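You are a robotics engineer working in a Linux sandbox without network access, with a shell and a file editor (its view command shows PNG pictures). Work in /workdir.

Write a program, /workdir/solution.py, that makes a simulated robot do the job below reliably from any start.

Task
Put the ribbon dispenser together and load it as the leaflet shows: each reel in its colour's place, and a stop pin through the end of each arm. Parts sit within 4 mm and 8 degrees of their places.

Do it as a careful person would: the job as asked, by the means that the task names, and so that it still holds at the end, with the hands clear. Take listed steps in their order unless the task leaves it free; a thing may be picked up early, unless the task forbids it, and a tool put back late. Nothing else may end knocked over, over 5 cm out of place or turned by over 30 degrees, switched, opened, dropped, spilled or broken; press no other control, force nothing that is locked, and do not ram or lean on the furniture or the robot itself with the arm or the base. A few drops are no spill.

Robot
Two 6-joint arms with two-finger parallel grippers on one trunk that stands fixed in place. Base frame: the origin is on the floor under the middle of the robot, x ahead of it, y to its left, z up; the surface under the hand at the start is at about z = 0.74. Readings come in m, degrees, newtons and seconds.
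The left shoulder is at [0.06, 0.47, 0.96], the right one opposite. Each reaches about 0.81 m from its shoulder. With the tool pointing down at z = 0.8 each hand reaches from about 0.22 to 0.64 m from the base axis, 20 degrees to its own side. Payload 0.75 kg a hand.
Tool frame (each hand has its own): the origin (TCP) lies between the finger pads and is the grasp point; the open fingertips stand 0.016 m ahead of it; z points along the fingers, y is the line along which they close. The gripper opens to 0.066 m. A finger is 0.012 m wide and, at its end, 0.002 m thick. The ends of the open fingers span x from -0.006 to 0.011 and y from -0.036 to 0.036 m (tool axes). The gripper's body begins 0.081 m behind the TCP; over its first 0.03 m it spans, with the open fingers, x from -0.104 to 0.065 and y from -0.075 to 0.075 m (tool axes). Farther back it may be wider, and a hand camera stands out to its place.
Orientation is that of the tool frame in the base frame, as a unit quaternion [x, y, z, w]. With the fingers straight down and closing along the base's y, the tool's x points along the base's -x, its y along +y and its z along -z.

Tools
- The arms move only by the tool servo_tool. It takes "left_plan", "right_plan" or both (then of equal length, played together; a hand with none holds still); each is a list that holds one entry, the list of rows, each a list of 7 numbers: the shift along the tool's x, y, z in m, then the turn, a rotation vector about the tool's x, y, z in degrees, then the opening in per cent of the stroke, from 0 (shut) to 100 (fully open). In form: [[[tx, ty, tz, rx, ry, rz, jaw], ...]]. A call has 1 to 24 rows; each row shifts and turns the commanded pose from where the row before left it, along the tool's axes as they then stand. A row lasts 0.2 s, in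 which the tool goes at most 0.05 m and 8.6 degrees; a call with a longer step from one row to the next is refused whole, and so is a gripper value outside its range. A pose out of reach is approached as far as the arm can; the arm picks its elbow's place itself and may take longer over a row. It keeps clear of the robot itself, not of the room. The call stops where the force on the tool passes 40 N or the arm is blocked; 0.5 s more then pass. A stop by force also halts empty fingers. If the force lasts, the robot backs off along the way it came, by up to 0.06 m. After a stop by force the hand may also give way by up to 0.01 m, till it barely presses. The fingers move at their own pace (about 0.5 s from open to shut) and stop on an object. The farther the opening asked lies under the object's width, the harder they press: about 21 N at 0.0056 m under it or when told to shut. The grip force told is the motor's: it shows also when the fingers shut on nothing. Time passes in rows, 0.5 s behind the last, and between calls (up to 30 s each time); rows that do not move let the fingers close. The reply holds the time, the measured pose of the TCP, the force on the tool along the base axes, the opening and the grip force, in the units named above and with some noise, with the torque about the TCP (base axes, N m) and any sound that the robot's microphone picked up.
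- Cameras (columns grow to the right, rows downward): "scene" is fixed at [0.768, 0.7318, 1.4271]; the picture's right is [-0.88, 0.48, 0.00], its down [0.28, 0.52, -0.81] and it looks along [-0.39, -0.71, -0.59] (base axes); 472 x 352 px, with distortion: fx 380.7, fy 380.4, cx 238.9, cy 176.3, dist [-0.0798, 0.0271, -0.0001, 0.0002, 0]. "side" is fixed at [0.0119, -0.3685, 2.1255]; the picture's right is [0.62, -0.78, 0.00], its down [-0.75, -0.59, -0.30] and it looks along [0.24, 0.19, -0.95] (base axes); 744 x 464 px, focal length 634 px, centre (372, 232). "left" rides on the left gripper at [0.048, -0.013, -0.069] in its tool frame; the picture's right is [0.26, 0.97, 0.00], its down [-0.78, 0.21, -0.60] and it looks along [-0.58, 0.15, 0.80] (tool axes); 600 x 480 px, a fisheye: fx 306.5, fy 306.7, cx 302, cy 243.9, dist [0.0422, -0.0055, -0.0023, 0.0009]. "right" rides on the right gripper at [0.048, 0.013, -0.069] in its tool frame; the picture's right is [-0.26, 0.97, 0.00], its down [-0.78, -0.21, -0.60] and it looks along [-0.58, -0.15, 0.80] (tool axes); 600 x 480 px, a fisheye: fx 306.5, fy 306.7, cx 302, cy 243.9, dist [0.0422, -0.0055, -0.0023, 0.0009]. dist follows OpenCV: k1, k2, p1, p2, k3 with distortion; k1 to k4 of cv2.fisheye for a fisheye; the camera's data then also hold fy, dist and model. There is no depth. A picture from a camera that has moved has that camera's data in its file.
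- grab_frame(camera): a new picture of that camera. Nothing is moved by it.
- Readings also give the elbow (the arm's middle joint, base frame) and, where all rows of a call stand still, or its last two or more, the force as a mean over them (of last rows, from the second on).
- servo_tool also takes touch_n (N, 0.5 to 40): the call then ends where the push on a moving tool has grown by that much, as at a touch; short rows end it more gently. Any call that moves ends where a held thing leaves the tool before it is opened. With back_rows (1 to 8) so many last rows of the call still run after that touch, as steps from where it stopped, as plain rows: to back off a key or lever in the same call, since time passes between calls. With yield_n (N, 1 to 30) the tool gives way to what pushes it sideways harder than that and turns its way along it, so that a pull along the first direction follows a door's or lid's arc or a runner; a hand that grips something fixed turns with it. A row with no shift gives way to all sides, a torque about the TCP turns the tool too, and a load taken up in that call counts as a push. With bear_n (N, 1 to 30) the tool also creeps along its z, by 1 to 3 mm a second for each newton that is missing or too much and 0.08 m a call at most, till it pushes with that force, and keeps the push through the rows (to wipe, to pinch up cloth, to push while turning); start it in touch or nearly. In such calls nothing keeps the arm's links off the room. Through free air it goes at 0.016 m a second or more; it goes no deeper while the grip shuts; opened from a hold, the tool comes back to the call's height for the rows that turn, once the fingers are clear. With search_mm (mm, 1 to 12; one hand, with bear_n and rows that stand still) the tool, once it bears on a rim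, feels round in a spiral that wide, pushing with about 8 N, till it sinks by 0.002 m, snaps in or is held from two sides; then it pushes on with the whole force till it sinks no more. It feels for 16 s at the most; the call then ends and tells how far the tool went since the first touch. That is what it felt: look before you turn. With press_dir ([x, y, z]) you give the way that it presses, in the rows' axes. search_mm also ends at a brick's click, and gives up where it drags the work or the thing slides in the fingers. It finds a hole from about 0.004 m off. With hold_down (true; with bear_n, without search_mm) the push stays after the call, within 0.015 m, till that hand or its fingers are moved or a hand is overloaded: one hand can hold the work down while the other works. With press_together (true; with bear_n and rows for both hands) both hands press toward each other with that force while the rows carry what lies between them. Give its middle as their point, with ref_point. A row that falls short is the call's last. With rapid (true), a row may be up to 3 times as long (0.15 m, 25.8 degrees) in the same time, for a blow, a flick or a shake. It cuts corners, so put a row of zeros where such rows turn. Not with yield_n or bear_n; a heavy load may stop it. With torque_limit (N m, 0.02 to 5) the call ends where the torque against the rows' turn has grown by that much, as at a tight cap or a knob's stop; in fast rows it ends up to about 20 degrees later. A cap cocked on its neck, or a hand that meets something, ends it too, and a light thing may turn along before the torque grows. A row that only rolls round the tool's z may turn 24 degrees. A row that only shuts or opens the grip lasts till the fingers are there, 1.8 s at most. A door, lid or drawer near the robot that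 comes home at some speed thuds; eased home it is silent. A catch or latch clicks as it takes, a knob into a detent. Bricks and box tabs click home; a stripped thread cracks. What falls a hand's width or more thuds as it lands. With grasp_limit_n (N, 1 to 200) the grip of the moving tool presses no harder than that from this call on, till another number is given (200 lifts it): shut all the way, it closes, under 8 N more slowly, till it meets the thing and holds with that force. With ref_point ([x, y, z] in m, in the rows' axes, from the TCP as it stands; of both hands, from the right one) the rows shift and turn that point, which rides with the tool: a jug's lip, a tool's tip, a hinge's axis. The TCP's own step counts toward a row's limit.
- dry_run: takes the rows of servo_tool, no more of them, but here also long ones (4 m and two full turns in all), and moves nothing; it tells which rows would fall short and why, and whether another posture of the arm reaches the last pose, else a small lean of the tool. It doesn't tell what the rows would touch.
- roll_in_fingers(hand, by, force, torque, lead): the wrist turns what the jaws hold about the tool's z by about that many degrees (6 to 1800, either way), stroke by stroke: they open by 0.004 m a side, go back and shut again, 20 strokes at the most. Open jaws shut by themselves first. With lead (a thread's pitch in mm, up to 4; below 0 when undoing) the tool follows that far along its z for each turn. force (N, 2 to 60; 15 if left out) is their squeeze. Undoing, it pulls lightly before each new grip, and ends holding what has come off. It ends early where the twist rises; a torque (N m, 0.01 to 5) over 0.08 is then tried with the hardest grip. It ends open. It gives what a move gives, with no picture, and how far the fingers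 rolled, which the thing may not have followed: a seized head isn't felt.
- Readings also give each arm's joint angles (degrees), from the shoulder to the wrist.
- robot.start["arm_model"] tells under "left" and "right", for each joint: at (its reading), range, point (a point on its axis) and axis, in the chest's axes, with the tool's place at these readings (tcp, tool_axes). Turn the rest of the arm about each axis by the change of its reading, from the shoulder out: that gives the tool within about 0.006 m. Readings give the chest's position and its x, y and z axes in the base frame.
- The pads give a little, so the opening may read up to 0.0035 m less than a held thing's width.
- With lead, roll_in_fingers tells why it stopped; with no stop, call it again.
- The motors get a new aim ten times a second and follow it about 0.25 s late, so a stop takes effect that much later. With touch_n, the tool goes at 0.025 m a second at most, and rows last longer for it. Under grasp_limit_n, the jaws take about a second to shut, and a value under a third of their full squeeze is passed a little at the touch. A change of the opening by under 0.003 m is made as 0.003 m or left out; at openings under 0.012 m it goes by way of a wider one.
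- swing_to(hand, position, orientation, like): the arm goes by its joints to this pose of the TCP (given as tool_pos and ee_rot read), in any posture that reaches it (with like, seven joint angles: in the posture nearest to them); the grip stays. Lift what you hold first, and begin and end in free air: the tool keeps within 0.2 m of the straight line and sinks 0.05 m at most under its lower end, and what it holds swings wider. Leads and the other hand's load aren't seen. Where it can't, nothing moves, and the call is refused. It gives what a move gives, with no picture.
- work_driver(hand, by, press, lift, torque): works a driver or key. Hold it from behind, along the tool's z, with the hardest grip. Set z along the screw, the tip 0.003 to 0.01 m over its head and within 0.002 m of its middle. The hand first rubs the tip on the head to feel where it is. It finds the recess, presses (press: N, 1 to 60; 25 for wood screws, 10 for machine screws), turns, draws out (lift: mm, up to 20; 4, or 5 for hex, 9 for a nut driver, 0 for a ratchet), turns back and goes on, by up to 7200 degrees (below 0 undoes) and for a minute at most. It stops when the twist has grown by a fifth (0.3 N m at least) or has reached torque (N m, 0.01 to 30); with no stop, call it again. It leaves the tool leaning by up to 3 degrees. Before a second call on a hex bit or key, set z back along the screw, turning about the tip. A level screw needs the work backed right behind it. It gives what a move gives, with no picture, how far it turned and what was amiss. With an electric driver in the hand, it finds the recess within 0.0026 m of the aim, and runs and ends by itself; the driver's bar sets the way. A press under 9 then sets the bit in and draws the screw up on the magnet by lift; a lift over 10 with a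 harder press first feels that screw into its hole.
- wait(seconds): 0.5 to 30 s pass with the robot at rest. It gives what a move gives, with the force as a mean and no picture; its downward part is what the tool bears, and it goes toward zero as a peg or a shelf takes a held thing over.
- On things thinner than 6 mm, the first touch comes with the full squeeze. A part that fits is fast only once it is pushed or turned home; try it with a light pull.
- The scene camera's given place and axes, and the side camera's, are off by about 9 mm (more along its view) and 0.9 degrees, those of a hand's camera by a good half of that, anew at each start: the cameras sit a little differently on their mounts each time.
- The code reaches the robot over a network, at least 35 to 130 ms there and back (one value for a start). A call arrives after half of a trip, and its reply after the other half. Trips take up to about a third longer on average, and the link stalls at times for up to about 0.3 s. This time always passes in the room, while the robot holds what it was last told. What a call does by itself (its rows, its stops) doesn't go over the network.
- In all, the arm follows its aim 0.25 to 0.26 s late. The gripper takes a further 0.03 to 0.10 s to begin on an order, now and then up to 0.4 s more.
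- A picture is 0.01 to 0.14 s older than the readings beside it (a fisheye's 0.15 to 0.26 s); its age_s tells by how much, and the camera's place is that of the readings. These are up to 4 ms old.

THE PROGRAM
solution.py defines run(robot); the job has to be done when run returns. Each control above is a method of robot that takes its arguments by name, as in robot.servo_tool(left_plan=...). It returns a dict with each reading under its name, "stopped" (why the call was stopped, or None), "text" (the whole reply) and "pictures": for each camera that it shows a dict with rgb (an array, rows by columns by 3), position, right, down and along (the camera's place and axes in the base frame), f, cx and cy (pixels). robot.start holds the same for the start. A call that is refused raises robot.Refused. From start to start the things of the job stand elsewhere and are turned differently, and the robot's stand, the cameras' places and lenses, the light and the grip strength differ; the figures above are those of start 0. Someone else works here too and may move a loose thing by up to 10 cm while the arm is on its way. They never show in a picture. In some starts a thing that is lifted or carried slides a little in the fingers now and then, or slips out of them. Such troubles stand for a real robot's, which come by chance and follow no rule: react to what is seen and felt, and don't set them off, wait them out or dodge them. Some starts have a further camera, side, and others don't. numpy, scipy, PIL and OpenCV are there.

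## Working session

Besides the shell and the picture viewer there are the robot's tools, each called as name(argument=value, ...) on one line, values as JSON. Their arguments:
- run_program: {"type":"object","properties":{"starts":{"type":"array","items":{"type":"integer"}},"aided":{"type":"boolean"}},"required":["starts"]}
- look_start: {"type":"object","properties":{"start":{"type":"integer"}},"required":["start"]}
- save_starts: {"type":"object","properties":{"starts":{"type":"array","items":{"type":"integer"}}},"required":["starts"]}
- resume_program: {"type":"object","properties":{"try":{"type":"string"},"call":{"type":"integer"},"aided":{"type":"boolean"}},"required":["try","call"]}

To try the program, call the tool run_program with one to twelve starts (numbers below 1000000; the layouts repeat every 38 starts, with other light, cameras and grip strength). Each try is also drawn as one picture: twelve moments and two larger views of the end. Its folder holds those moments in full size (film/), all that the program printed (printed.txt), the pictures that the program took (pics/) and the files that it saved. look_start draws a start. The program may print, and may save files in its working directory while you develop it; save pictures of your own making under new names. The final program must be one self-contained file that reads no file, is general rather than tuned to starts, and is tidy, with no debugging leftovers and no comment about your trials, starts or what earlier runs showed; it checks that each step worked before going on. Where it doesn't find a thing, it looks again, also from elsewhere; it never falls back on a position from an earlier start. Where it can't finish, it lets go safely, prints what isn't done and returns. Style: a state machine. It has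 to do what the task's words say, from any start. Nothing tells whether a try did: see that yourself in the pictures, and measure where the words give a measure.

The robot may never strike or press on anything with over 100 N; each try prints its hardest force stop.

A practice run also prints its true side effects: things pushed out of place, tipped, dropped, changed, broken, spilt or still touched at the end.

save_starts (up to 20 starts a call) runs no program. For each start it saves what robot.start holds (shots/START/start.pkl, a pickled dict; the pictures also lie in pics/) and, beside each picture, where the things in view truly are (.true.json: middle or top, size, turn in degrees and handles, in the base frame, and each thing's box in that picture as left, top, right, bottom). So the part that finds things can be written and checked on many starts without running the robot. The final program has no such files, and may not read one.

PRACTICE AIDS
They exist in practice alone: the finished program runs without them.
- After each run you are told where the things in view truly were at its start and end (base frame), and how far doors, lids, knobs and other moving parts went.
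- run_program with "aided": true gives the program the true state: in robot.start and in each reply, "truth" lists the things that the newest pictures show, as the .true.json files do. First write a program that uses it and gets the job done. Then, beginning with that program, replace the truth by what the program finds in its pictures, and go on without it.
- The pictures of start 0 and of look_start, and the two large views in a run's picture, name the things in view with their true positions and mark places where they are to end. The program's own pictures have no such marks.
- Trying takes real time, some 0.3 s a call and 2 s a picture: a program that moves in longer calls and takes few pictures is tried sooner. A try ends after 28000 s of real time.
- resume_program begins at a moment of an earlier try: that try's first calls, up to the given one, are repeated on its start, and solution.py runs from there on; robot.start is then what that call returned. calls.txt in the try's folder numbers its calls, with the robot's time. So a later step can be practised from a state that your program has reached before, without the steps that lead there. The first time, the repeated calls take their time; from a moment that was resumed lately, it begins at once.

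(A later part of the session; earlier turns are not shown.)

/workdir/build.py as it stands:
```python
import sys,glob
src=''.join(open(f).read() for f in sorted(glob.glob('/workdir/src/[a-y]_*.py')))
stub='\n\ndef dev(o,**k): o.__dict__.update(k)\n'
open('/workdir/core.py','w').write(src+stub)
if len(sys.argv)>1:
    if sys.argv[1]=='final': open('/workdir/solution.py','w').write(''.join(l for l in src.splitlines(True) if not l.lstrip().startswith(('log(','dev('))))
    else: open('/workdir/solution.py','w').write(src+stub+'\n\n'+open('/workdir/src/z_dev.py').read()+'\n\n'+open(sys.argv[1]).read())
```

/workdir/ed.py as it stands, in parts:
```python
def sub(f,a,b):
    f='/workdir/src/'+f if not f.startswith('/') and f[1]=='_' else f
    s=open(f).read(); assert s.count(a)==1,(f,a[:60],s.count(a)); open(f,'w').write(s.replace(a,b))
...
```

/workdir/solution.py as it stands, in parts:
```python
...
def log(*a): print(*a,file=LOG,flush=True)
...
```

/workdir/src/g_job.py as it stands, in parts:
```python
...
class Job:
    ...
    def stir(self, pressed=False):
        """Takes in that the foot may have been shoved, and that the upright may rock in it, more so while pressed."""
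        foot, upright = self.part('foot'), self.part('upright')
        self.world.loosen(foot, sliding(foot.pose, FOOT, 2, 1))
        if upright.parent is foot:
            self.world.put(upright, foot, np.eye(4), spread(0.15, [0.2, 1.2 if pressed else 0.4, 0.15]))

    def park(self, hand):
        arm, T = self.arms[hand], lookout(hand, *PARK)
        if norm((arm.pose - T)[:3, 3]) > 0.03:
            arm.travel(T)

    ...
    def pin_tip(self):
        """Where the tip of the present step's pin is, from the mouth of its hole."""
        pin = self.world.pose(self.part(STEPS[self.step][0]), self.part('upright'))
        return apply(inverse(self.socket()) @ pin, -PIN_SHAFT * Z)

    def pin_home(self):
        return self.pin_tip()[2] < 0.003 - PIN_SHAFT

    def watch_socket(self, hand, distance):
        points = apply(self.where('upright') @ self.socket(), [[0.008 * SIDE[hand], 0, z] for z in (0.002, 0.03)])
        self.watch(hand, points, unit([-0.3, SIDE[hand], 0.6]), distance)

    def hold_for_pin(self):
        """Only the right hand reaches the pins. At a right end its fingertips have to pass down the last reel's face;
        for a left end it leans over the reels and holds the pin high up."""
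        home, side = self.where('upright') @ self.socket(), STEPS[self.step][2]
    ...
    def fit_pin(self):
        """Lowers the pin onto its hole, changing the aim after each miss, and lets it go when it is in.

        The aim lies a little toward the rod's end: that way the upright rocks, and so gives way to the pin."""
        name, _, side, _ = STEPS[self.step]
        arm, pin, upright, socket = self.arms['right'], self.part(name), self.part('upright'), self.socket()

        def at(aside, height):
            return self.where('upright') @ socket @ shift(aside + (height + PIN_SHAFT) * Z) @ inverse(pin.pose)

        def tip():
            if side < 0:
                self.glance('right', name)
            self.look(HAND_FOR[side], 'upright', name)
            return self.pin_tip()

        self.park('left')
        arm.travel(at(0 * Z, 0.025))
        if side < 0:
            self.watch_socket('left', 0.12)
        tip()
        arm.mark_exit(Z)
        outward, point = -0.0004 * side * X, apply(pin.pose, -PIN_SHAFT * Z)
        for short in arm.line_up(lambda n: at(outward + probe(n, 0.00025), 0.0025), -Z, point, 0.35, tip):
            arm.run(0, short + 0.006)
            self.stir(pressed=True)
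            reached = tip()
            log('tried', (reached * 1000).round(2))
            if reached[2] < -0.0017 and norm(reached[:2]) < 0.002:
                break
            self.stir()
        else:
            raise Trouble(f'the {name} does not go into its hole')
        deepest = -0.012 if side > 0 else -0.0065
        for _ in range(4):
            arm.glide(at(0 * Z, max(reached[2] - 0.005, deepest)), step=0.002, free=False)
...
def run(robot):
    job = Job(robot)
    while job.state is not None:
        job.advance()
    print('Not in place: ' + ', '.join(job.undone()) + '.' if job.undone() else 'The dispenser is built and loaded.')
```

resume_program(try="063_start2003", call=841)

```text
start 2003: the program ran to its end; ended at 1520 s after 171 calls; force stops 0; side effects: rr pin1 is still touched; picture: runs/064_start2003/film.png
truly, at the start (base frame, m): dispenser foot middle [0.451, -0.069, 0.754], turned -4.0 degrees; dispenser upright middle [0.489, 0.256, 0.81], turned -92.0 degrees; ribbon reel middle [0.382, 0.346, 0.77], turned -92.0 degrees; ribbon reel middle [0.318, -0.457, 0.77], turned -92.0 degrees; ribbon reel middle [0.295, 0.264, 0.77], turned -92.0 degrees; ribbon reel middle [0.402, -0.46, 0.77], turned -92.0 degrees; ribbon reel middle [0.291, 0.178, 0.77], turned -92.0 degrees; ribbon reel middle [0.323, -0.285, 0.77], turned -92.0 degrees; ribbon reel middle [0.298, 0.35, 0.77], turned -92.0 degrees; ribbon reel middle [0.375, 0.175, 0.77], turned -92.0 degrees; ribbon reel middle [0.321, -0.371, 0.77], turned -92.0 degrees; ribbon reel middle [0.407, -0.288, 0.77], turned -92.0 degrees; stop pin middle [0.546, -0.303, 0.761], turned -92.0 degrees; stop pin middle [0.544, -0.353, 0.761], turned -92.0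 degrees; stop pin middle [0.543, -0.403, 0.761], turned -92.0 degrees; stop pin middle [0.541, -0.453, 0.761], turned -92.0 degrees
truly, at the end (base frame, m): dispenser foot middle [0.341, 0.005, 0.754], turned -86.0 degrees; dispenser upright middle [0.341, 0.003, 0.814], turned -86.0 degrees; ribbon reel middle [0.29, 0.022, 0.811], turned -176.0 degrees; ribbon reel middle [0.288, 0.047, 0.812], turned 173.0 degrees; ribbon reel middle [0.286, 0.072, 0.812], turned -175.0 degrees; ribbon reel middle [0.293, -0.021, 0.81], turned 4.0 degrees; ribbon reel middle [0.294, -0.047, 0.809], turned 6.0 degrees; ribbon reel middle [0.296, -0.072, 0.809], turned 5.0 degrees; ribbon reel middle [0.389, 0.027, 0.856], turned -176.0 degrees; ribbon reel middle [0.388, 0.052, 0.857], turned -176.0 degrees; ribbon reel middle [0.393, -0.016, 0.855], turned 6.0 degrees; ribbon reel middle [0.394, -0.041, 0.854], turned 4.0 degrees; stop pin middle [0.387, 0.073, 0.866], turned 22.0 degrees; stop pin middle [0.298, -0.093, 0.828], turned 26.0 degrees; stop pin middle [0.395, -0.062, 0.862], turned 33.0 degrees; stop pin middle [0.284, 0.093, 0.821], turned 46.0 degrees
[-0.6  0.1  1.5] [ 0.7 -0.6 -1.5] [ 0.6 -0.5 -4.9] [1.9, 1.8] rock 1.07 pin [-0.04  0.12  0.28]
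[-0.6 -0.4  2.5] [ 0.4 -0.1 -1.7] [ 0.3 -0.4 -4.6] [3.2, 2.2] rock 1.18 pin [-0.07  0.08  0.13]
[-0.4 -0.5  2.3] [ 0.3 -1.1 -0.5] [ 0.4 -0.5 -3.8] [3.3, 2.8] rock 1.21 pin [-0.15 -0.01 -0.61]
[-0.4  0.3  3.1] [ 0.2 -0.2 -2. ] [ 0.3 -0.4 -5.6] [1.9, 2.9] rock 0.96 pin [-0.15 -0.03 -0.97]
[-0.7  0.1  2.5] [ 0.3 -0.4 -1.5] [ 0.4 -0.4 -4. ] [1.8, 2.2] rock 1.47 pin [-0.19 -0.06 -1.62]
[-0.2  0.1  1.7] [ 0.1  0.  -0.6] [ 0.2 -0.1 -2.4] [2.6, 2.8] rock 1.28 pin [-0.1  -0.17 -2.8 ]
[-0.5  0.7  1.9] [ 0.2 -0.1 -3.3] [2.3] rock 0.01 pin [-0.13 -0.2  -3.14]
[-0.6  0.   1. ] [ 0.1 -0.7 -0.5] [ 0.3 -0.6 -3.5] [2.6, 2.1] rock 1.23 pin [-0.14 -0.22 -3.96]
[0.3 0.5 2.9] [ 0.6 -0.3 -3.5] [2.9] rock 0.0 pin [-0.11 -0.24 -4.81]
[-1.6  0.3  2.3] [ 0.4 -0.6 -1.2] [ 0.3 -0.4 -2.2] [1.7, 2.5] rock 1.31 pin [ 0.08 -0.16 -5.79]
```

resume_program(try="061_start413", call=607)

```text
start 413: the program ran to its end; ended at 1248 s after 277 calls; force stops 0; side effects: rr pin1 is still touched; picture: runs/065_start413/film.png
truly, at the start (base frame, m): dispenser foot middle [0.45, 0.037, 0.754], turned 134.0 degrees; dispenser upright middle [0.489, 0.341, 0.81], turned -94.0 degrees; ribbon reel middle [0.385, 0.434, 0.77], turned -94.0 degrees; ribbon reel middle [0.318, -0.375, 0.77], turned -87.0 degrees; ribbon reel middle [0.282, 0.354, 0.77], turned 47.0 degrees; ribbon reel middle [0.402, -0.37, 0.77], turned -87.0 degrees; ribbon reel middle [0.29, 0.268, 0.77], turned -94.0 degrees; ribbon reel middle [0.309, -0.203, 0.77], turned -87.0 degrees; ribbon reel middle [0.302, 0.44, 0.77], turned -94.0 degrees; ribbon reel middle [0.374, 0.263, 0.77], turned -94.0 degrees; ribbon reel middle [0.313, -0.289, 0.77], turned -87.0 degrees; ribbon reel middle [0.392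, -0.198, 0.77], turned -87.0 degrees; stop pin middle [0.532, -0.202, 0.761], turned -87.0 degrees; stop pin middle [0.535, -0.251, 0.761], turned -87.0 degrees; stop pin middle [0.537, -0.301, 0.761], turned -87.0 degrees; stop pin middle [0.54, -0.351, 0.761], turned -87.0 degrees
truly, at the end (base frame, m): dispenser foot middle [0.35, 0.003, 0.754], turned 92.0 degrees; dispenser upright middle [0.35, 0.003, 0.814], turned -88.0 degrees; ribbon reel middle [0.299, 0.023, 0.81], turned -178.0 degrees; ribbon reel middle [0.298, 0.048, 0.81], turned 2.0 degrees; ribbon reel middle [0.297, 0.073, 0.81], turned 2.0 degrees; ribbon reel middle [0.301, -0.02, 0.81], turned 2.0 degrees; ribbon reel middle [0.302, -0.045, 0.81], turned -178.0 degrees; ribbon reel middle [0.303, -0.071, 0.81], turned 3.0 degrees; ribbon reel middle [0.399, 0.026, 0.855], turned -178.0 degrees; ribbon reel middle [0.398, 0.051, 0.855], turned -178.0 degrees; ribbon reel middle [0.401, -0.017, 0.855], turned 2.0 degrees; ribbon reel middle [0.402, -0.042, 0.855], turned 2.0 degrees; stop pin middle [0.532, -0.202, 0.761], turned -87.0 degrees; stop pin middle [0.297, 0.094, 0.829], turned -62.0 degrees; stop pin middle [0.403, -0.063, 0.864], turned 26.0 degrees; stop pin middle [0.397, 0.072, 0.864], turned 36.0 degrees
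[0.2 0.  3.1] [-0.2 -0.1 -4.4] [1.9] rock -0.06 pin [-0.   -0.11  0.3 ]
[ 0.7 -0.3  1.3] [-0.1 -0.5 -0.5] [-1.8 -0.3 -3.4] [2.6, 4.6] rock -1.02 pin [ 0.06 -0.18  0.12]
[ 0.2 -0.5  2.1] [-0.  -1.5 -0.2] [-0.4 -1.5 -0.1] [2.8, 3.2] rock -1.62 pin [ 0.28 -0.26  0.31]
[ 0.4 -0.2  2.6] [-0.2 -0.5 -0.6] [-0.1  0.2 -7.6] [3.3, 1.8] rock 0.1 pin [ 0.25 -0.34  0.34]
[ 0.1 -0.3  1.8] [-1.  -0.5 -0.9] [-1.2  0.  -1.4] [3.0, 4.1] rock -2.39 pin [ 0.19 -0.39 -0.31]
[ 0.5 -0.2  1.9] [ 0.2 -1.2  0.1] [-0.6 -1.2 -0.3] [3.0, 4.5] rock -1.5 pin [ 0.26 -0.73 -0.68]
[0.4 0.4 1.2] [-0.1 -0.8 -0.3] [-0.5 -0.8 -0.5] [3.5, 3.3] rock -1.53 pin [ 0.24 -0.79 -0.66]
[ 0.5 -0.7  1.8] [-0.2 -1.1 -0.3] [-0.3 -1.2 -0.3] [3.4, 4.5] rock -1.58 pin [ 0.26 -0.8  -0.85]
[0.6 0.2 1.8] [-0.5  0.1 -2. ] [-0.3  0.1 -7.1] [2.5, 2.3] rock 0.2 pin [ 0.13 -0.88 -1.89]
[0.  0.4 1.8] [-0.7 -0.  -2.9] [1.4] rock 0.29 pin [ 0.11 -0.94 -2.78]
```

resume_program(try="061_start404", call=688)

```text
start 404: the program ran to its end; ended at 1216 s after 138 calls; force stops 0; side effects: rr pin2 is still touched; picture: runs/066_start404/film.png
truly, at the start (base frame, m): dispenser foot middle [0.443, -0.006, 0.754], turned -51.0 degrees; dispenser upright middle [0.502, 0.314, 0.81], turned -87.0 degrees; ribbon reel middle [0.387, 0.393, 0.77], turned -87.0 degrees; ribbon reel middle [0.297, -0.413, 0.77], turned -91.0 degrees; ribbon reel middle [0.308, 0.302, 0.77], turned -87.0 degrees; ribbon reel middle [0.381, -0.414, 0.77], turned -91.0 degrees; ribbon reel middle [0.313, 0.216, 0.77], turned -87.0 degrees; ribbon reel middle [0.301, -0.241, 0.77], turned -91.0 degrees; ribbon reel middle [0.303, 0.388, 0.77], turned -87.0 degrees; ribbon reel middle [0.397, 0.221, 0.77], turned -87.0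 degrees; ribbon reel middle [0.405, -0.338, 0.77], turned -168.0 degrees; ribbon reel middle [0.385, -0.242, 0.77], turned -91.0 degrees; stop pin middle [0.524, -0.256, 0.761], turned -91.0 degrees; stop pin middle [0.523, -0.306, 0.761], turned -91.0 degrees; stop pin middle [0.522, -0.356, 0.761], turned -91.0 degrees; stop pin middle [0.521, -0.406, 0.761], turned -91.0 degrees
truly, at the end (base frame, m): dispenser foot middle [0.361, -0.002, 0.754], turned -87.0 degrees; dispenser upright middle [0.361, -0.003, 0.814], turned -87.0 degrees; ribbon reel middle [0.31, 0.016, 0.811], turned -177.0 degrees; ribbon reel middle [0.309, 0.041, 0.812], turned -1.0 degrees; ribbon reel middle [0.307, 0.066, 0.812], turned -176.0 degrees; ribbon reel middle [0.312, -0.027, 0.81], turned 3.0 degrees; ribbon reel middle [0.313, -0.052, 0.809], turned 2.0 degrees; ribbon reel middle [0.314, -0.077, 0.809], turned 5.0 degrees; ribbon reel middle [0.41, 0.02, 0.856], turned -177.0 degrees; ribbon reel middle [0.408, 0.045, 0.857], turned -177.0 degrees; ribbon reel middle [0.412, -0.023, 0.855], turned 176.0 degrees; ribbon reel middle [0.413, -0.048, 0.854], turned 3.0 degrees; stop pin middle [0.407, 0.066, 0.866], turned -55.0 degrees; stop pin middle [0.414, -0.069, 0.862], turned -57.0 degrees; stop pin middle [0.315, -0.099, 0.826], turned -44.0 degrees; stop pin middle [0.306, 0.087, 0.821], turned -46.0 degrees
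[-0.8  0.2  2.6] [ 0.8 -0.3 -0.8] [ 0.8 -0.5 -3.4] [4.1, 1.5] rock 1.4 pin [ 0.11 -0.18  0.29]
[-0.3 -0.2  2. ] [ 0.7 -0.7 -1.4] [ 0.7 -0.4 -4.7] [2.8, 1.0] rock 0.83 pin [ 0.2  -0.67 -3.45]
[-0.3  0.2  2.3] [ 0.4 -0.1 -3.1] [2.2] rock -0.1 pin [ 0.31 -0.7  -6.43]
[-0.6  0.2  1.8] [ 0.4 -0.1 -1.3] [ 0.4 -0.2 -5.6] [2.0, 1.6] rock 0.22 pin [ 0.46 -0.75 -9.49]
[-0.7  0.2  2.4] [-0.  -0.4 -3.1] [1.8] rock -0.07 pin [  0.41  -0.71 -10.19]
[ 0.1 -0.4  1.6] [-0.1 -0.5 -2.6] [2.5] rock -0.11 pin [  0.4   -0.69 -10.85]
[-0.6  0.6  2.5] [ 0.3  0.  -3.1] [2.8] rock 0.2 pin [  0.76  -0.62 -14.85]
[-0.7 -0.7  2. ] [ 0.8 -0.9 -0.5] [-0.4 -0.7 -6.4] [3.3, 8.5] rock 0.0 pin [  1.21  -0.56 -17.57]
[0.4 0.1 2.1] [ 0.4 -0.1 -1.8] [ 0.1 -0.3 -7.1] [4.7, 1.5] rock -0.19 pin [  1.    -0.59 -17.75]
[-1.  -0.1  2.7] [ 0.5  0.1 -1.8] [ 0.4 -0.1 -4.3] [2.1, 2.2] rock 1.03 pin [  0.52  -0.27 -19.52]
```

```bash
cd /workdir && cat > e_tmp.py <<'E'
from ed import *
sub('g_job.py',"""        The aim lies a little toward the rod's end: that way the upright rocks, and so gives way to the pin.\"\"\"""",
"""        The aim lies a little toward the rod's end: that way the upright rocks, and so gives way to the pin.
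        A tip that has only caught in the mouth of the hole gets a second push.\"\"\"""")
sub('g_job.py',"""            return self.pin_tip()

        self.park('left')
""","""            return self.pin_tip()

        def push(start, end):
            arm.run(start, end)
            self.stir(pressed=True)
            return tip()

        self.park('left')
""")
sub('g_job.py',"""            arm.run(0, short + 0.006)
            self.stir(pressed=True)
            reached = tip()
""","""            reached = push(0, short + 0.006)
            if -0.0017 <= reached[2] < -0.0004:
                log('caught', (reached * 1000).round(2))
                reached = push(short + 0.006, short + 0.009)
""")
E
python3 e_tmp.py && python3 build.py exp.py && python3 -c "import solution" && grep -n "def push" -A32 solution.py | sed -n '/def push(start/,$p' | head -30
```

```text
2363:        def push(start, end):
2364-            arm.run(start, end)
2365-            self.stir(pressed=True)
2366-            return tip()
2367-
2368-        self.park('left')
2369-        arm.travel(at(0 * Z, 0.025))
2370-        if side < 0:
2371-            self.watch_socket('left', 0.12)
2372-        tip()
2373-        arm.mark_exit(Z)
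2374-        outward, point = -0.0004 * side * X, apply(pin.pose, -PIN_SHAFT * Z)
2375-        for short in arm.line_up(lambda n: at(outward + probe(n, 0.00025), 0.0025), -Z, point, 0.35, tip):
2376-            reached = push(0, short + 0.006)
2377-            if -0.0017 <= reached[2] < -0.0004:
2378-                log('caught', (reached * 1000).round(2))
2379-                reached = push(short + 0.006, short + 0.009)
2380-            log('tried', (reached * 1000).round(2))
2381-            if reached[2] < -0.0017 and norm(reached[:2]) < 0.002:
2382-                break
2383-            self.stir()
2384-        else:
2385-            raise Trouble(f'the {name} does not go into its hole')
2386-        deepest = -0.012 if side > 0 else -0.0065
2387-        for _ in range(4):
2388-            arm.glide(at(0 * Z, max(reached[2] - 0.005, deepest)), step=0.002, free=False)
2389-            self.stir(pressed=True)
2390-            reached = tip()
2391-            log('sunk', (reached * 1000).round(2), tp(inverse(socket) @ self.world.pose(pin, upright))[3:5], tp(upright.pose)[4])
2392-            if reached[2] < 0.65 * deepest:
```

run_program(starts=[2011,2012,2013,2014,2015,2016,2017,2018,2019,2020,2021,2022])

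```text
start 2011: the program ran to its end; ended at 1146 s after 718 calls; force stops 0; side effects: none; picture: runs/067_start2011/film.png
truly, at the start (base frame, m): dispenser foot middle [0.45, -0.06, 0.754], turned -105.0 degrees; dispenser upright middle [0.508, 0.332, 0.81], turned -85.0 degrees; ribbon reel middle [0.391, 0.407, 0.77], turned -85.0 degrees; ribbon reel middle [0.317, -0.434, 0.77], turned -86.0 degrees; ribbon reel middle [0.315, 0.314, 0.77], turned -85.0 degrees; ribbon reel middle [0.4, -0.429, 0.77], turned -86.0 degrees; ribbon reel middle [0.323, 0.228, 0.77], turned -85.0 degrees; ribbon reel middle [0.305, -0.263, 0.77], turned -86.0 degrees; ribbon reel middle [0.307, 0.399, 0.77], turned -85.0 degrees; ribbon reel middle [0.407, 0.236, 0.77], turned -85.0 degrees; ribbon reel middle [0.409, -0.35, 0.77], turned 124.0 degrees; ribbon reel middle [0.389, -0.257, 0.77], turned -86.0 degrees; stop pin middle [0.528, -0.259, 0.761], turned -86.0 degrees; stop pin middle [0.532, -0.309, 0.761], turned -86.0 degrees; stop pin middle [0.535, -0.358, 0.761], turned -86.0 degrees; stop pin middle [0.538, -0.408, 0.761], turned -86.0 degrees
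truly, at the end (base frame, m): dispenser foot middle [0.373, -0.008, 0.754], turned -94.0 degrees; dispenser upright middle [0.373, -0.008, 0.814], turned -94.0 degrees; ribbon reel middle [0.324, 0.017, 0.81], turned 176.0 degrees; ribbon reel middle [0.326, 0.042, 0.81], turned 176.0 degrees; ribbon reel middle [0.328, 0.067, 0.81], turned 175.0 degrees; ribbon reel middle [0.321, -0.026, 0.81], turned -4.0 degrees; ribbon reel middle [0.319, -0.051, 0.81], turned 176.0 degrees; ribbon reel middle [0.317, -0.076, 0.81], turned -4.0 degrees; ribbon reel middle [0.424, 0.01, 0.855], turned 176.0 degrees; ribbon reel middle [0.426, 0.035, 0.855], turned 176.0 degrees; ribbon reel middle [0.421, -0.033, 0.855], turned 176.0 degrees; ribbon reel middle [0.419, -0.058, 0.855], turned -4.0 degrees; stop pin middle [0.428, 0.056, 0.864], turned 22.0 degrees; stop pin middle [0.33, 0.089, 0.819], turned 20.0 degrees; stop pin middle [0.417, -0.079, 0.864], turned 30.0 degrees; stop pin middle [0.316, -0.097, 0.819], turned 40.0 degrees
undone: []

start 2012: the program ran to its end; ended at 1166 s after 744 calls; force stops 0; side effects: none; picture: runs/067_start2012/film.png
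truly, at the start (base frame, m): dispenser foot middle [0.49, 0.068, 0.754], turned 47.0 degrees; dispenser upright middle [0.554, 0.381, 0.81], turned -87.0 degrees; ribbon reel middle [0.439, 0.46, 0.77], turned -87.0 degrees; ribbon reel middle [0.347, -0.356, 0.77], turned -90.0 degrees; ribbon reel middle [0.361, 0.369, 0.77], turned -87.0 degrees; ribbon reel middle [0.431, -0.356, 0.77], turned -90.0 degrees; ribbon reel middle [0.366, 0.284, 0.77], turned -87.0 degrees; ribbon reel middle [0.348, -0.184, 0.77], turned -90.0 degrees; ribbon reel middle [0.355, 0.455, 0.77], turned -87.0 degrees; ribbon reel middle [0.45, 0.289, 0.77], turned -87.0 degrees; ribbon reel middle [0.321, -0.27, 0.77], turned -48.0 degrees; ribbon reel middle [0.432, -0.184, 0.77], turned -90.0 degrees; stop pin middle [0.571, -0.196, 0.761], turned -90.0 degrees; stop pin middle [0.57, -0.246, 0.761], turned -90.0 degrees; stop pin middle [0.57, -0.296, 0.761], turned -90.0 degrees; stop pin middle [0.57, -0.346, 0.761], turned -90.0 degrees
truly, at the end (base frame, m): dispenser foot middle [0.406, -0.001, 0.754], turned 88.0 degrees; dispenser upright middle [0.406, -0.001, 0.814], turned -92.0 degrees; ribbon reel middle [0.357, 0.022, 0.81], turned 178.0 degrees; ribbon reel middle [0.358, 0.047, 0.81], turned -2.0 degrees; ribbon reel middle [0.358, 0.072, 0.81], turned 178.0 degrees; ribbon reel middle [0.356, -0.021, 0.81], turned -2.0 degrees; ribbon reel middle [0.355, -0.047, 0.81], turned 179.0 degrees; ribbon reel middle [0.354, -0.072, 0.81], turned -1.0 degrees; ribbon reel middle [0.457, 0.019, 0.855], turned 178.0 degrees; ribbon reel middle [0.458, 0.044, 0.855], turned 178.0 degrees; ribbon reel middle [0.455, -0.024, 0.855], turned -2.0 degrees; ribbon reel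 middle [0.455, -0.05, 0.855], turned -2.0 degrees; stop pin middle [0.455, -0.07, 0.864], turned -43.0 degrees; stop pin middle [0.359, 0.093, 0.819], turned 21.0 degrees; reel board middle [0.478, 0.377, 0.749], turned -87.0 degrees; reel and pin board middle [0.465, -0.271, 0.749], turned -91.0 degrees
undone: []

start 2013: the program ran to its end; ended at 1186 s after 767 calls; force stops 0; side effects: none; picture: runs/067_start2013/film.png
truly, at the start (base frame, m): dispenser foot middle [0.494, -0.002, 0.754], turned 68.0 degrees; dispenser upright middle [0.551, 0.352, 0.81], turned -91.0 degrees; ribbon reel middle [0.442, 0.44, 0.77], turned -91.0 degrees; ribbon reel middle [0.357, -0.371, 0.77], turned -90.0 degrees; ribbon reel middle [0.33, 0.356, 0.77], turned 88.0 degrees; ribbon reel middle [0.441, -0.371, 0.77], turned -90.0 degrees; ribbon reel middle [0.355, 0.269, 0.77], turned -91.0 degrees; ribbon reel middle [0.357, -0.199, 0.77], turned -90.0 degrees; ribbon reel middle [0.358, 0.441, 0.77], turned -91.0 degrees; ribbon reel middle [0.439, 0.268, 0.77], turned -91.0 degrees; ribbon reel middle [0.357, -0.285, 0.77], turned -90.0 degrees; ribbon reel middle [0.441, -0.199, 0.77], turned -90.0 degrees; stop pin middle [0.58, -0.21, 0.761], turned -90.0 degrees; stop pin middle [0.58, -0.26, 0.761], turned -90.0 degrees; stop pin middle [0.58, -0.31, 0.761], turned -90.0 degrees; stop pin middle [0.58, -0.36, 0.761], turned -90.0 degrees
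truly, at the end (base frame, m): dispenser foot middle [0.406, -0.012, 0.754], turned 88.0 degrees; dispenser upright middle [0.407, -0.012, 0.814], turned -92.0 degrees; ribbon reel middle [0.358, 0.011, 0.81], turned 178.0 degrees; ribbon reel middle [0.358, 0.036, 0.81], turned -2.0 degrees; ribbon reel middle [0.359, 0.061, 0.81], turned -2.0 degrees; ribbon reel middle [0.356, -0.032, 0.81], turned -2.0 degrees; ribbon reel middle [0.355, -0.057, 0.81], turned 178.0 degrees; ribbon reel middle [0.354, -0.082, 0.81], turned -2.0 degrees; ribbon reel middle [0.457, 0.008, 0.855], turned 178.0 degrees; ribbon reel middle [0.458, 0.033, 0.855], turned 178.0 degrees; ribbon reel middle [0.456, -0.035, 0.855], turned -2.0 degrees; ribbon reel middle [0.455, -0.06, 0.855], turned -2.0 degrees; stop pin middle [0.36, 0.083, 0.819], turned -2.0 degrees; stop pin middle [0.459, 0.054, 0.864], turned -54.0 degrees; reel board middle [0.475, 0.353, 0.749], turned -91.0 degrees; reel and pin board middle [0.473, -0.286, 0.749], turned -90.0 degrees
undone: []

start 2014: the program ran to its end; ended at 1171 s after 749 calls; force stops 0; side effects: none; picture: runs/067_start2014/film.png
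truly, at the start (base frame, m): dispenser foot middle [0.445, 0.018, 0.754], turned 83.0 degrees; dispenser upright middle [0.49, 0.341, 0.81], turned -87.0 degrees; ribbon reel middle [0.376, 0.421, 0.77], turned -87.0 degrees; ribbon reel middle [0.302, -0.364, 0.77], turned -89.0 degrees; ribbon reel middle [0.281, 0.34, 0.77], turned -28.0 degrees; ribbon reel middle [0.385, -0.362, 0.77], turned -89.0 degrees; ribbon reel middle [0.301, 0.245, 0.77], turned -87.0 degrees; ribbon reel middle [0.297, -0.192, 0.77], turned -89.0 degrees; ribbon reel middle [0.292, 0.417, 0.77], turned -87.0 degrees; ribbon reel middle [0.385, 0.249, 0.77], turned -87.0 degrees; ribbon reel middle [0.342, -0.278, 0.77], turned -95.0 degrees; ribbon reel middle [0.381, -0.19, 0.77], turned -89.0 degrees; stop pin middle [0.52, -0.197, 0.761], turned -89.0 degrees; stop pin middle [0.522, -0.247, 0.761], turned -89.0 degrees; stop pin middle [0.523, -0.297, 0.761], turned -89.0 degrees; stop pin middle [0.524, -0.347, 0.761], turned -89.0 degrees
truly, at the end (base frame, m): dispenser foot middle [0.353, 0.009, 0.754], turned 87.0 degrees; dispenser upright middle [0.353, 0.009, 0.814], turned -93.0 degrees; ribbon reel middle [0.304, 0.033, 0.81], turned 177.0 degrees; ribbon reel middle [0.305, 0.058, 0.81], turned -3.0 degrees; ribbon reel middle [0.307, 0.083, 0.81], turned -3.0 degrees; ribbon reel middle [0.302, -0.01, 0.81], turned -3.0 degrees; ribbon reel middle [0.3, -0.036, 0.81], turned 178.0 degrees; ribbon reel middle [0.299, -0.061, 0.81], turned -3.0 degrees; ribbon reel middle [0.404, 0.027, 0.855], turned 177.0 degrees; ribbon reel middle [0.405, 0.053, 0.855], turned 177.0 degrees; ribbon reel middle [0.401, -0.016, 0.855], turned -3.0 degrees; ribbon reel middle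 [0.4, -0.041, 0.855], turned -3.0 degrees; stop pin middle [0.298, -0.082, 0.819], turned -42.0 degrees; stop pin middle [0.398, -0.061, 0.864], turned -59.0 degrees; stop pin middle [0.308, 0.105, 0.819], turned -65.0 degrees; stop pin middle [0.406, 0.073, 0.864], turned 27.0 degrees
undone: []

start 2015: the program ran to its end; ended at 1163 s after 735 calls; force stops 0; side effects: none; picture: runs/067_start2015/film.png
truly, at the start (base frame, m): dispenser foot middle [0.46, 0.015, 0.754], turned -108.0 degrees; dispenser upright middle [0.509, 0.349, 0.81], turned -95.0 degrees; ribbon reel middle [0.407, 0.444, 0.77], turned -95.0 degrees; ribbon reel middle [0.3, -0.364, 0.77], turned -92.0 degrees; ribbon reel middle [0.344, 0.372, 0.77], turned 47.0 degrees; ribbon reel middle [0.384, -0.366, 0.77], turned -92.0 degrees; ribbon reel middle [0.308, 0.28, 0.77], turned -95.0 degrees; ribbon reel middle [0.305, -0.192, 0.77], turned -92.0 degrees; ribbon reel middle [0.323, 0.451, 0.77], turned -95.0 degrees; ribbon reel middle [0.392, 0.273, 0.77], turned -95.0 degrees; ribbon reel middle [0.348, -0.281, 0.77], turned -135.0 degrees; ribbon reel middle [0.389, -0.194, 0.77], turned -92.0 degrees; stop pin middle [0.528, -0.209, 0.761], turned -92.0 degrees; stop pin middle [0.526, -0.259, 0.761], turned -92.0 degrees; stop pin middle [0.525, -0.309, 0.761], turned -92.0 degrees; stop pin middle [0.524, -0.359, 0.761], turned -92.0 degrees
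truly, at the end (base frame, m): dispenser foot middle [0.361, 0.011, 0.754], turned -95.0 degrees; dispenser upright middle [0.361, 0.011, 0.814], turned -95.0 degrees; ribbon reel middle [0.314, 0.037, 0.81], turned 175.0 degrees; ribbon reel middle [0.316, 0.062, 0.81], turned -5.0 degrees; ribbon reel middle [0.318, 0.087, 0.81], turned -5.0 degrees; ribbon reel middle [0.31, -0.006, 0.81], turned -5.0 degrees; ribbon reel middle [0.307, -0.031, 0.81], turned 175.0 degrees; ribbon reel middle [0.305, -0.056, 0.81], turned -5.0 degrees; ribbon reel middle [0.413, 0.028, 0.855], turned 175.0 degrees; ribbon reel middle [0.415, 0.052, 0.855], turned 175.0 degrees; ribbon reel middle [0.409, -0.016, 0.855], turned -5.0 degrees; ribbon reel middle [0.407, -0.041, 0.855], turned -5.0 degrees; stop pin middle [0.303, -0.078, 0.819], turned -69.0 degrees; stop pin middle [0.418, 0.073, 0.864], turned -77.0 degrees; stop pin middle [0.32, 0.108, 0.819], turned -68.0 degrees; reel board middle [0.433, 0.355, 0.749], turned -95.0 degrees
undone: []

start 2016: the program ran to its end; ended at 1226 s after 802 calls; force stops 0; side effects: none; picture: runs/067_start2016/film.png
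truly, at the start (base frame, m): dispenser foot middle [0.453, -0.035, 0.754], turned 10.0 degrees; dispenser upright middle [0.622, 0.309, 0.806], turned -24.0 degrees; ribbon reel middle [0.403, 0.434, 0.77], turned -88.0 degrees; ribbon reel middle [0.307, -0.371, 0.77], turned -90.0 degrees; ribbon reel middle [0.298, 0.359, 0.77], turned -87.0 degrees; ribbon reel middle [0.391, -0.371, 0.77], turned -90.0 degrees; ribbon reel middle [0.324, 0.26, 0.77], turned -88.0 degrees; ribbon reel middle [0.307, -0.199, 0.77], turned -90.0 degrees; ribbon reel middle [0.319, 0.431, 0.77], turned -88.0 degrees; ribbon reel middle [0.408, 0.262, 0.77], turned -88.0 degrees; ribbon reel middle [0.411, -0.28, 0.77], turned -41.0 degrees; ribbon reel middle [0.391, -0.199, 0.77], turned -90.0 degrees; stop pin middle [0.53, -0.21, 0.761], turned -90.0 degrees; stop pin middle [0.53, -0.26, 0.761], turned -90.0 degrees; stop pin middle [0.53, -0.31, 0.761], turned -90.0 degrees; stop pin middle [0.53, -0.36, 0.761], turned -90.0 degrees
truly, at the end (base frame, m): dispenser foot middle [0.372, 0.004, 0.754], turned 88.0 degrees; dispenser upright middle [0.372, 0.004, 0.814], turned -92.0 degrees; ribbon reel middle [0.323, 0.026, 0.81], turned 178.0 degrees; ribbon reel middle [0.323, 0.052, 0.81], turned -2.0 degrees; ribbon reel middle [0.324, 0.077, 0.81], turned 178.0 degrees; ribbon reel middle [0.321, -0.017, 0.81], turned -2.0 degrees; ribbon reel middle [0.321, -0.042, 0.81], turned -1.0 degrees; ribbon reel middle [0.32, -0.067, 0.81], turned -1.0 degrees; ribbon reel middle [0.422, 0.024, 0.855], turned 178.0 degrees; ribbon reel middle [0.423, 0.049, 0.855], turned 178.0 degrees; ribbon reel middle [0.421, -0.019, 0.855], turned -2.0 degrees; ribbon reel middle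 [0.42, -0.045, 0.855], turned -2.0 degrees; stop pin middle [0.324, 0.098, 0.819], turned 9.0 degrees; stop pin middle [0.319, -0.089, 0.819], turned 19.0 degrees; stop pin middle [0.42, -0.065, 0.864], turned 29.0 degrees; stop pin middle [0.424, 0.07, 0.864], turned 38.0 degrees
In the state take_reel: the pink does not show where it should be.
undone: []

start 2017: the program ran to its end; ended at 604 s after 345 calls; force stops 0; side effects: none; picture: runs/067_start2017/film.png
truly, at the start (base frame, m): dispenser foot middle [0.454, 0.007, 0.754], turned -118.0 degrees; dispenser upright middle [0.502, 0.342, 0.81], turned -90.0 degrees; ribbon reel middle [0.392, 0.428, 0.77], turned -90.0 degrees; ribbon reel middle [0.307, -0.371, 0.77], turned -90.0 degrees; ribbon reel middle [0.344, 0.348, 0.77], turned -140.0 degrees; ribbon reel middle [0.391, -0.371, 0.771], turned -90.0 degrees; ribbon reel middle [0.308, 0.256, 0.77], turned -90.0 degrees; ribbon reel middle [0.307, -0.199, 0.77], turned -90.0 degrees; ribbon reel middle [0.308, 0.428, 0.77], turned -90.0 degrees; ribbon reel middle [0.392, 0.256, 0.77], turned -90.0 degrees; ribbon reel middle [0.331, -0.283, 0.77], turned -29.0 degrees; ribbon reel middle [0.391, -0.199, 0.77], turned -90.0 degrees; stop pin middle [0.53, -0.21, 0.761], turned -90.0 degrees; stop pin middle [0.53, -0.26, 0.761], turned -90.0 degrees; stop pin middle [0.53, -0.31, 0.761], turned -90.0 degrees; stop pin middle [0.53, -0.36, 0.761], turned -90.0 degrees
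truly, at the end (base frame, m): dispenser foot middle [0.358, 0.006, 0.754], turned -94.0 degrees; dispenser upright middle [0.358, 0.006, 0.814], turned -94.0 degrees; ribbon reel middle [0.392, 0.428, 0.77], turned -90.0 degrees; ribbon reel middle [0.422, -0.389, 0.77], turned -58.0 degrees; ribbon reel middle [0.344, 0.348, 0.77], turned -140.0 degrees; ribbon reel middle [0.471, -0.356, 0.77], turned -63.0 degrees; ribbon reel middle [0.308, 0.256, 0.77], turned -90.0 degrees; ribbon reel middle [0.343, -0.235, 0.77], turned -71.0 degrees; ribbon reel middle [0.409, 0.025, 0.855], turned 176.0 degrees; ribbon reel middle [0.411, 0.05, 0.855], turned 176.0 degrees; ribbon reel middle [0.407, -0.019, 0.855], turned -3.0 degrees; ribbon reel middle [0.405, -0.044, 0.855], turned -3.0 degrees; stop pin middle [0.572, -0.235, 0.761], turned -102.0 degrees; stop pin middle [0.574, -0.285, 0.761], turned -80.0 degrees; stop pin middle [0.575, -0.335, 0.761], turned -79.0 degrees; stop pin middle [0.572, -0.382, 0.762], turned -75.0 degrees
In the state take_pin: the first pin has slipped out of the fingers.
In the state take_pin: the first pin has slipped out of the fingers.
In the state take_pin: the first pin has slipped out of the fingers.
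In the state take_pin: the first pin has slipped out of the fingers.
In the state take_pin: the first pin is out of reach.
In the state take_pin: the first pin is out of reach.
In the state take_pin: the first pin is out of reach.
In the state take_pin: the first pin is out of reach.
In the state take_pin: the first pin is out of reach.
In the state take_pin: the first pin is out of reach.
undone: ['first pin', 'second pin', 'yellow', 'green', 'orange', 'blue', 'red', 'purple', 'third pin', 'fourth pin']

start 2018: the program ran to its end; ended at 1184 s after 746 calls; force stops 0; side effects: none; picture: runs/067_start2018/film.png
truly, at the start (base frame, m): dispenser foot middle [0.49, -0.058, 0.754], turned -10.0 degrees; dispenser upright middle [0.54, 0.263, 0.81], turned -87.0 degrees; ribbon reel middle [0.426, 0.344, 0.77], turned -87.0 degrees; ribbon reel middle [0.364, -0.462, 0.77], turned -91.0 degrees; ribbon reel middle [0.347, 0.253, 0.77], turned -87.0 degrees; ribbon reel middle [0.448, -0.464, 0.77], turned -91.0 degrees; ribbon reel middle [0.351, 0.168, 0.77], turned -87.0 degrees; ribbon reel middle [0.368, -0.29, 0.77], turned -91.0 degrees; ribbon reel middle [0.342, 0.339, 0.77], turned -87.0 degrees; ribbon reel middle [0.435, 0.172, 0.77], turned -87.0 degrees; ribbon reel middle [0.422, -0.377, 0.77], turned 64.0 degrees; ribbon reel middle [0.452, -0.292, 0.77], turned -91.0 degrees; stop pin middle [0.591, -0.306, 0.761], turned -91.0 degrees; stop pin middle [0.59, -0.356, 0.761], turned -91.0 degrees; stop pin middle [0.589, -0.406, 0.761], turned -91.0 degrees; stop pin middle [0.588, -0.456, 0.761], turned -91.0 degrees
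truly, at the end (base frame, m): dispenser foot middle [0.406, -0.013, 0.754], turned -92.0 degrees; dispenser upright middle [0.406, -0.013, 0.814], turned -92.0 degrees; ribbon reel middle [0.357, 0.01, 0.81], turned 178.0 degrees; ribbon reel middle [0.357, 0.035, 0.81], turned -2.0 degrees; ribbon reel middle [0.358, 0.061, 0.81], turned 178.0 degrees; ribbon reel middle [0.355, -0.033, 0.81], turned -2.0 degrees; ribbon reel middle [0.355, -0.058, 0.81], turned 178.0 degrees; ribbon reel middle [0.354, -0.083, 0.81], turned -2.0 degrees; ribbon reel middle [0.457, 0.007, 0.855], turned 178.0 degrees; ribbon reel middle [0.457, 0.032, 0.855], turned 178.0 degrees; ribbon reel middle [0.455, -0.036, 0.855], turned 178.0 degrees; ribbon reel middle [0.455, -0.061, 0.855], turned 178.0 degrees; stop pin middle [0.353, -0.105, 0.819], turned -33.0 degrees; stop pin middle [0.454, -0.082, 0.864], turned 7.0 degrees; stop pin middle [0.359, 0.082, 0.819], turned -46.0 degrees; stop pin middle [0.458, 0.053, 0.864], turned -43.0 degrees
undone: []

start 2019: the program ran to its end; ended at 1188 s after 762 calls; force stops 0; side effects: none; picture: runs/067_start2019/film.png
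truly, at the start (base frame, m): dispenser foot middle [0.457, 0.02, 0.754], turned -118.0 degrees; dispenser upright middle [0.615, 0.333, 0.806], turned -159.0 degrees; ribbon reel middle [0.379, 0.459, 0.77], turned -85.0 degrees; ribbon reel middle [0.321, -0.381, 0.77], turned -87.0 degrees; ribbon reel middle [0.303, 0.366, 0.77], turned -85.0 degrees; ribbon reel middle [0.405, -0.376, 0.77], turned -87.0 degrees; ribbon reel middle [0.31, 0.281, 0.77], turned -85.0 degrees; ribbon reel middle [0.311, -0.21, 0.77], turned -87.0 degrees; ribbon reel middle [0.295, 0.452, 0.77], turned -85.0 degrees; ribbon reel middle [0.393, 0.288, 0.77], turned -85.0 degrees; ribbon reel middle [0.316, -0.296, 0.77], turned -87.0 degrees; ribbon reel middle [0.395, -0.205, 0.77], turned -87.0 degrees; stop pin middle [0.535, -0.208, 0.761], turned -87.0 degrees; stop pin middle [0.538, -0.257, 0.761], turned -87.0 degrees; stop pin middle [0.54, -0.307, 0.761], turned -87.0 degrees; stop pin middle [0.543, -0.357, 0.761], turned -87.0 degrees
truly, at the end (base frame, m): dispenser foot middle [0.353, 0.002, 0.754], turned -89.0 degrees; dispenser upright middle [0.353, 0.002, 0.814], turned -89.0 degrees; ribbon reel middle [0.302, 0.022, 0.81], turned -179.0 degrees; ribbon reel middle [0.302, 0.047, 0.81], turned 1.0 degrees; ribbon reel middle [0.301, 0.073, 0.81], turned -179.0 degrees; ribbon reel middle [0.303, -0.021, 0.81], turned 1.0 degrees; ribbon reel middle [0.304, -0.046, 0.81], turned -178.0 degrees; ribbon reel middle [0.304, -0.071, 0.81], turned 1.0 degrees; ribbon reel middle [0.402, 0.025, 0.855], turned -179.0 degrees; ribbon reel middle [0.401, 0.05, 0.855], turned -179.0 degrees; ribbon reel middle [0.403, -0.019, 0.855], turned 1.0 degrees; ribbon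 reel middle [0.404, -0.044, 0.855], turned 1.0 degrees; stop pin middle [0.401, 0.071, 0.864], turned 12.0 degrees; stop pin middle [0.3, 0.094, 0.819], turned 25.0 degrees; stop pin middle [0.404, -0.065, 0.864], turned 24.0 degrees; stop pin middle [0.305, -0.093, 0.819], turned 33.0 degrees
undone: []

start 2020: the program ran to its end; ended at 1240 s after 808 calls; force stops 0; side effects: none; picture: runs/067_start2020/film.png
truly, at the start (base frame, m): dispenser foot middle [0.557, -0.001, 0.754], turned -171.0 degrees; dispenser upright middle [0.507, 0.279, 0.81], turned -90.0 degrees; ribbon reel middle [0.397, 0.365, 0.77], turned -90.0 degrees; ribbon reel middle [0.324, -0.471, 0.77], turned -88.0 degrees; ribbon reel middle [0.313, 0.278, 0.77], turned -90.0 degrees; ribbon reel middle [0.408, -0.469, 0.77], turned -88.0 degrees; ribbon reel middle [0.313, 0.192, 0.77], turned -90.0 degrees; ribbon reel middle [0.319, -0.299, 0.77], turned -88.0 degrees; ribbon reel middle [0.313, 0.364, 0.77], turned -90.0 degrees; ribbon reel middle [0.397, 0.193, 0.77], turned -90.0 degrees; ribbon reel middle [0.377, -0.391, 0.77], turned -23.0 degrees; ribbon reel middle [0.403, -0.297, 0.77], turned -88.0 degrees; stop pin middle [0.542, -0.303, 0.761], turned -88.0 degrees; stop pin middle [0.544, -0.353, 0.761], turned -88.0 degrees; stop pin middle [0.545, -0.403, 0.761], turned -88.0 degrees; stop pin middle [0.547, -0.453, 0.761], turned -88.0 degrees
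truly, at the end (base frame, m): dispenser foot middle [0.354, 0.002, 0.754], turned -88.0 degrees; dispenser upright middle [0.354, 0.002, 0.814], turned -88.0 degrees; ribbon reel middle [0.304, 0.021, 0.81], turned -178.0 degrees; ribbon reel middle [0.303, 0.046, 0.81], turned 2.0 degrees; ribbon reel middle [0.302, 0.071, 0.81], turned -178.0 degrees; ribbon reel middle [0.305, -0.022, 0.81], turned 2.0 degrees; ribbon reel middle [0.306, -0.047, 0.81], turned -177.0 degrees; ribbon reel middle [0.307, -0.072, 0.81], turned 2.0 degrees; ribbon reel middle [0.403, 0.025, 0.855], turned -178.0 degrees; ribbon reel middle [0.403, 0.05, 0.855], turned -178.0 degrees; ribbon reel middle [0.405, -0.018, 0.855], turned 2.0 degrees; ribbon reel middle [0.406, -0.043, 0.855], turned 2.0 degrees; stop pin middle [0.401, 0.071, 0.864], turned 25.0 degrees; stop pin middle [0.308, -0.094, 0.819], turned 34.0 degrees; stop pin middle [0.3, 0.093, 0.819], turned -46.0 degrees; stop pin middle [0.407, -0.064, 0.864], turned 46.0 degrees
undone: []

start 2021: the program ran to its end; ended at 1251 s after 781 calls; force stops 0; side effects: none; picture: runs/067_start2021/film.png
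truly, at the start (base frame, m): dispenser foot middle [0.457, 0.042, 0.754], turned -167.0 degrees; dispenser upright middle [0.493, 0.36, 0.81], turned -91.0 degrees; ribbon reel middle [0.385, 0.449, 0.77], turned -91.0 degrees; ribbon reel middle [0.299, -0.33, 0.77], turned -97.0 degrees; ribbon reel middle [0.299, 0.364, 0.77], turned -91.0 degrees; ribbon reel middle [0.382, -0.34, 0.77], turned -97.0 degrees; ribbon reel middle [0.297, 0.278, 0.77], turned -91.0 degrees; ribbon reel middle [0.321, -0.159, 0.77], turned -97.0 degrees; ribbon reel middle [0.301, 0.45, 0.77], turned -91.0 degrees; ribbon reel middle [0.381, 0.277, 0.77], turned -91.0 degrees; ribbon reel middle [0.402, -0.265, 0.77], turned -150.0 degrees; ribbon reel middle [0.404, -0.17, 0.77], turned -97.0 degrees; stop pin middle [0.541, -0.198, 0.761], turned -97.0 degrees; stop pin middle [0.534, -0.248, 0.761], turned -97.0 degrees; stop pin middle [0.528, -0.297, 0.761], turned -97.0 degrees; stop pin middle [0.522, -0.347, 0.761], turned -97.0 degrees
truly, at the end (base frame, m): dispenser foot middle [0.352, 0.012, 0.754], turned -88.0 degrees; dispenser upright middle [0.352, 0.012, 0.814], turned -88.0 degrees; ribbon reel middle [0.302, 0.032, 0.81], turned -178.0 degrees; ribbon reel middle [0.301, 0.057, 0.81], turned 2.0 degrees; ribbon reel middle [0.3, 0.082, 0.81], turned -178.0 degrees; ribbon reel middle [0.303, -0.011, 0.81], turned 2.0 degrees; ribbon reel middle [0.304, -0.037, 0.81], turned -178.0 degrees; ribbon reel middle [0.305, -0.062, 0.81], turned 2.0 degrees; ribbon reel middle [0.402, 0.035, 0.855], turned -178.0 degrees; ribbon reel middle [0.401, 0.06, 0.855], turned -178.0 degrees; ribbon reel middle [0.403, -0.008, 0.855], turned -178.0 degrees; ribbon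 reel middle [0.404, -0.034, 0.855], turned 2.0 degrees; stop pin middle [0.3, 0.104, 0.819], turned -6.0 degrees; stop pin middle [0.4, 0.081, 0.864], turned 25.0 degrees; reel board middle [0.417, 0.362, 0.749], turned -91.0 degrees; reel and pin board middle [0.426, -0.26, 0.749], turned -98.0 degrees
undone: []

start 2022: the program ran to its end; ended at 1225 s after 794 calls; force stops 0; side effects: none; picture: runs/067_start2022/film.png
truly, at the start (base frame, m): dispenser foot middle [0.566, -0.017, 0.754], turned -85.0 degrees; dispenser upright middle [0.695, 0.274, 0.806], turned 156.0 degrees; ribbon reel middle [0.51, 0.396, 0.77], turned -99.0 degrees; ribbon reel middle [0.408, -0.406, 0.77], turned -93.0 degrees; ribbon reel middle [0.457, 0.318, 0.77], turned 43.0 degrees; ribbon reel middle [0.492, -0.41, 0.771], turned -93.0 degrees; ribbon reel middle [0.4, 0.239, 0.77], turned -99.0 degrees; ribbon reel middle [0.416, -0.234, 0.77], turned -93.0 degrees; ribbon reel middle [0.427, 0.409, 0.77], turned -99.0 degrees; ribbon reel middle [0.483, 0.226, 0.77], turned -99.0 degrees; ribbon reel middle [0.481, -0.315, 0.77], turned -142.0 degrees; ribbon reel middle [0.5, -0.238, 0.77], turned -93.0 degrees; stop pin middle [0.638, -0.255, 0.761], turned -93.0 degrees; stop pin middle [0.636, -0.305, 0.761], turned -93.0 degrees; stop pin middle [0.634, -0.355, 0.761], turned -93.0 degrees; stop pin middle [0.631, -0.405, 0.761], turned -93.0 degrees
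truly, at the end (base frame, m): dispenser foot middle [0.461, -0.021, 0.754], turned -88.0 degrees; dispenser upright middle [0.461, -0.021, 0.814], turned -88.0 degrees; ribbon reel middle [0.41, 0.0, 0.81], turned -178.0 degrees; ribbon reel middle [0.409, 0.025, 0.81], turned 2.0 degrees; ribbon reel middle [0.409, 0.05, 0.81], turned 2.0 degrees; ribbon reel middle [0.411, -0.044, 0.81], turned 2.0 degrees; ribbon reel middle [0.412, -0.069, 0.81], turned 2.0 degrees; ribbon reel middle [0.413, -0.094, 0.81], turned 2.0 degrees; ribbon reel middle [0.51, 0.002, 0.855], turned -178.0 degrees; ribbon reel middle [0.509, 0.027, 0.855], turned -178.0 degrees; ribbon reel middle [0.511, -0.041, 0.855], turned 2.0 degrees; ribbon reel middle [0.512, -0.067, 0.855], turned 2.0 degrees; stop pin middle [0.413, -0.115, 0.819], turned -22.0 degrees; stop pin middle [0.408, 0.071, 0.819], turned -10.0 degrees; stop pin middle [0.508, 0.048, 0.864], turned -48.0 degrees; stop pin middle [0.512, -0.087, 0.864], turned 17.0 degrees
undone: []
```

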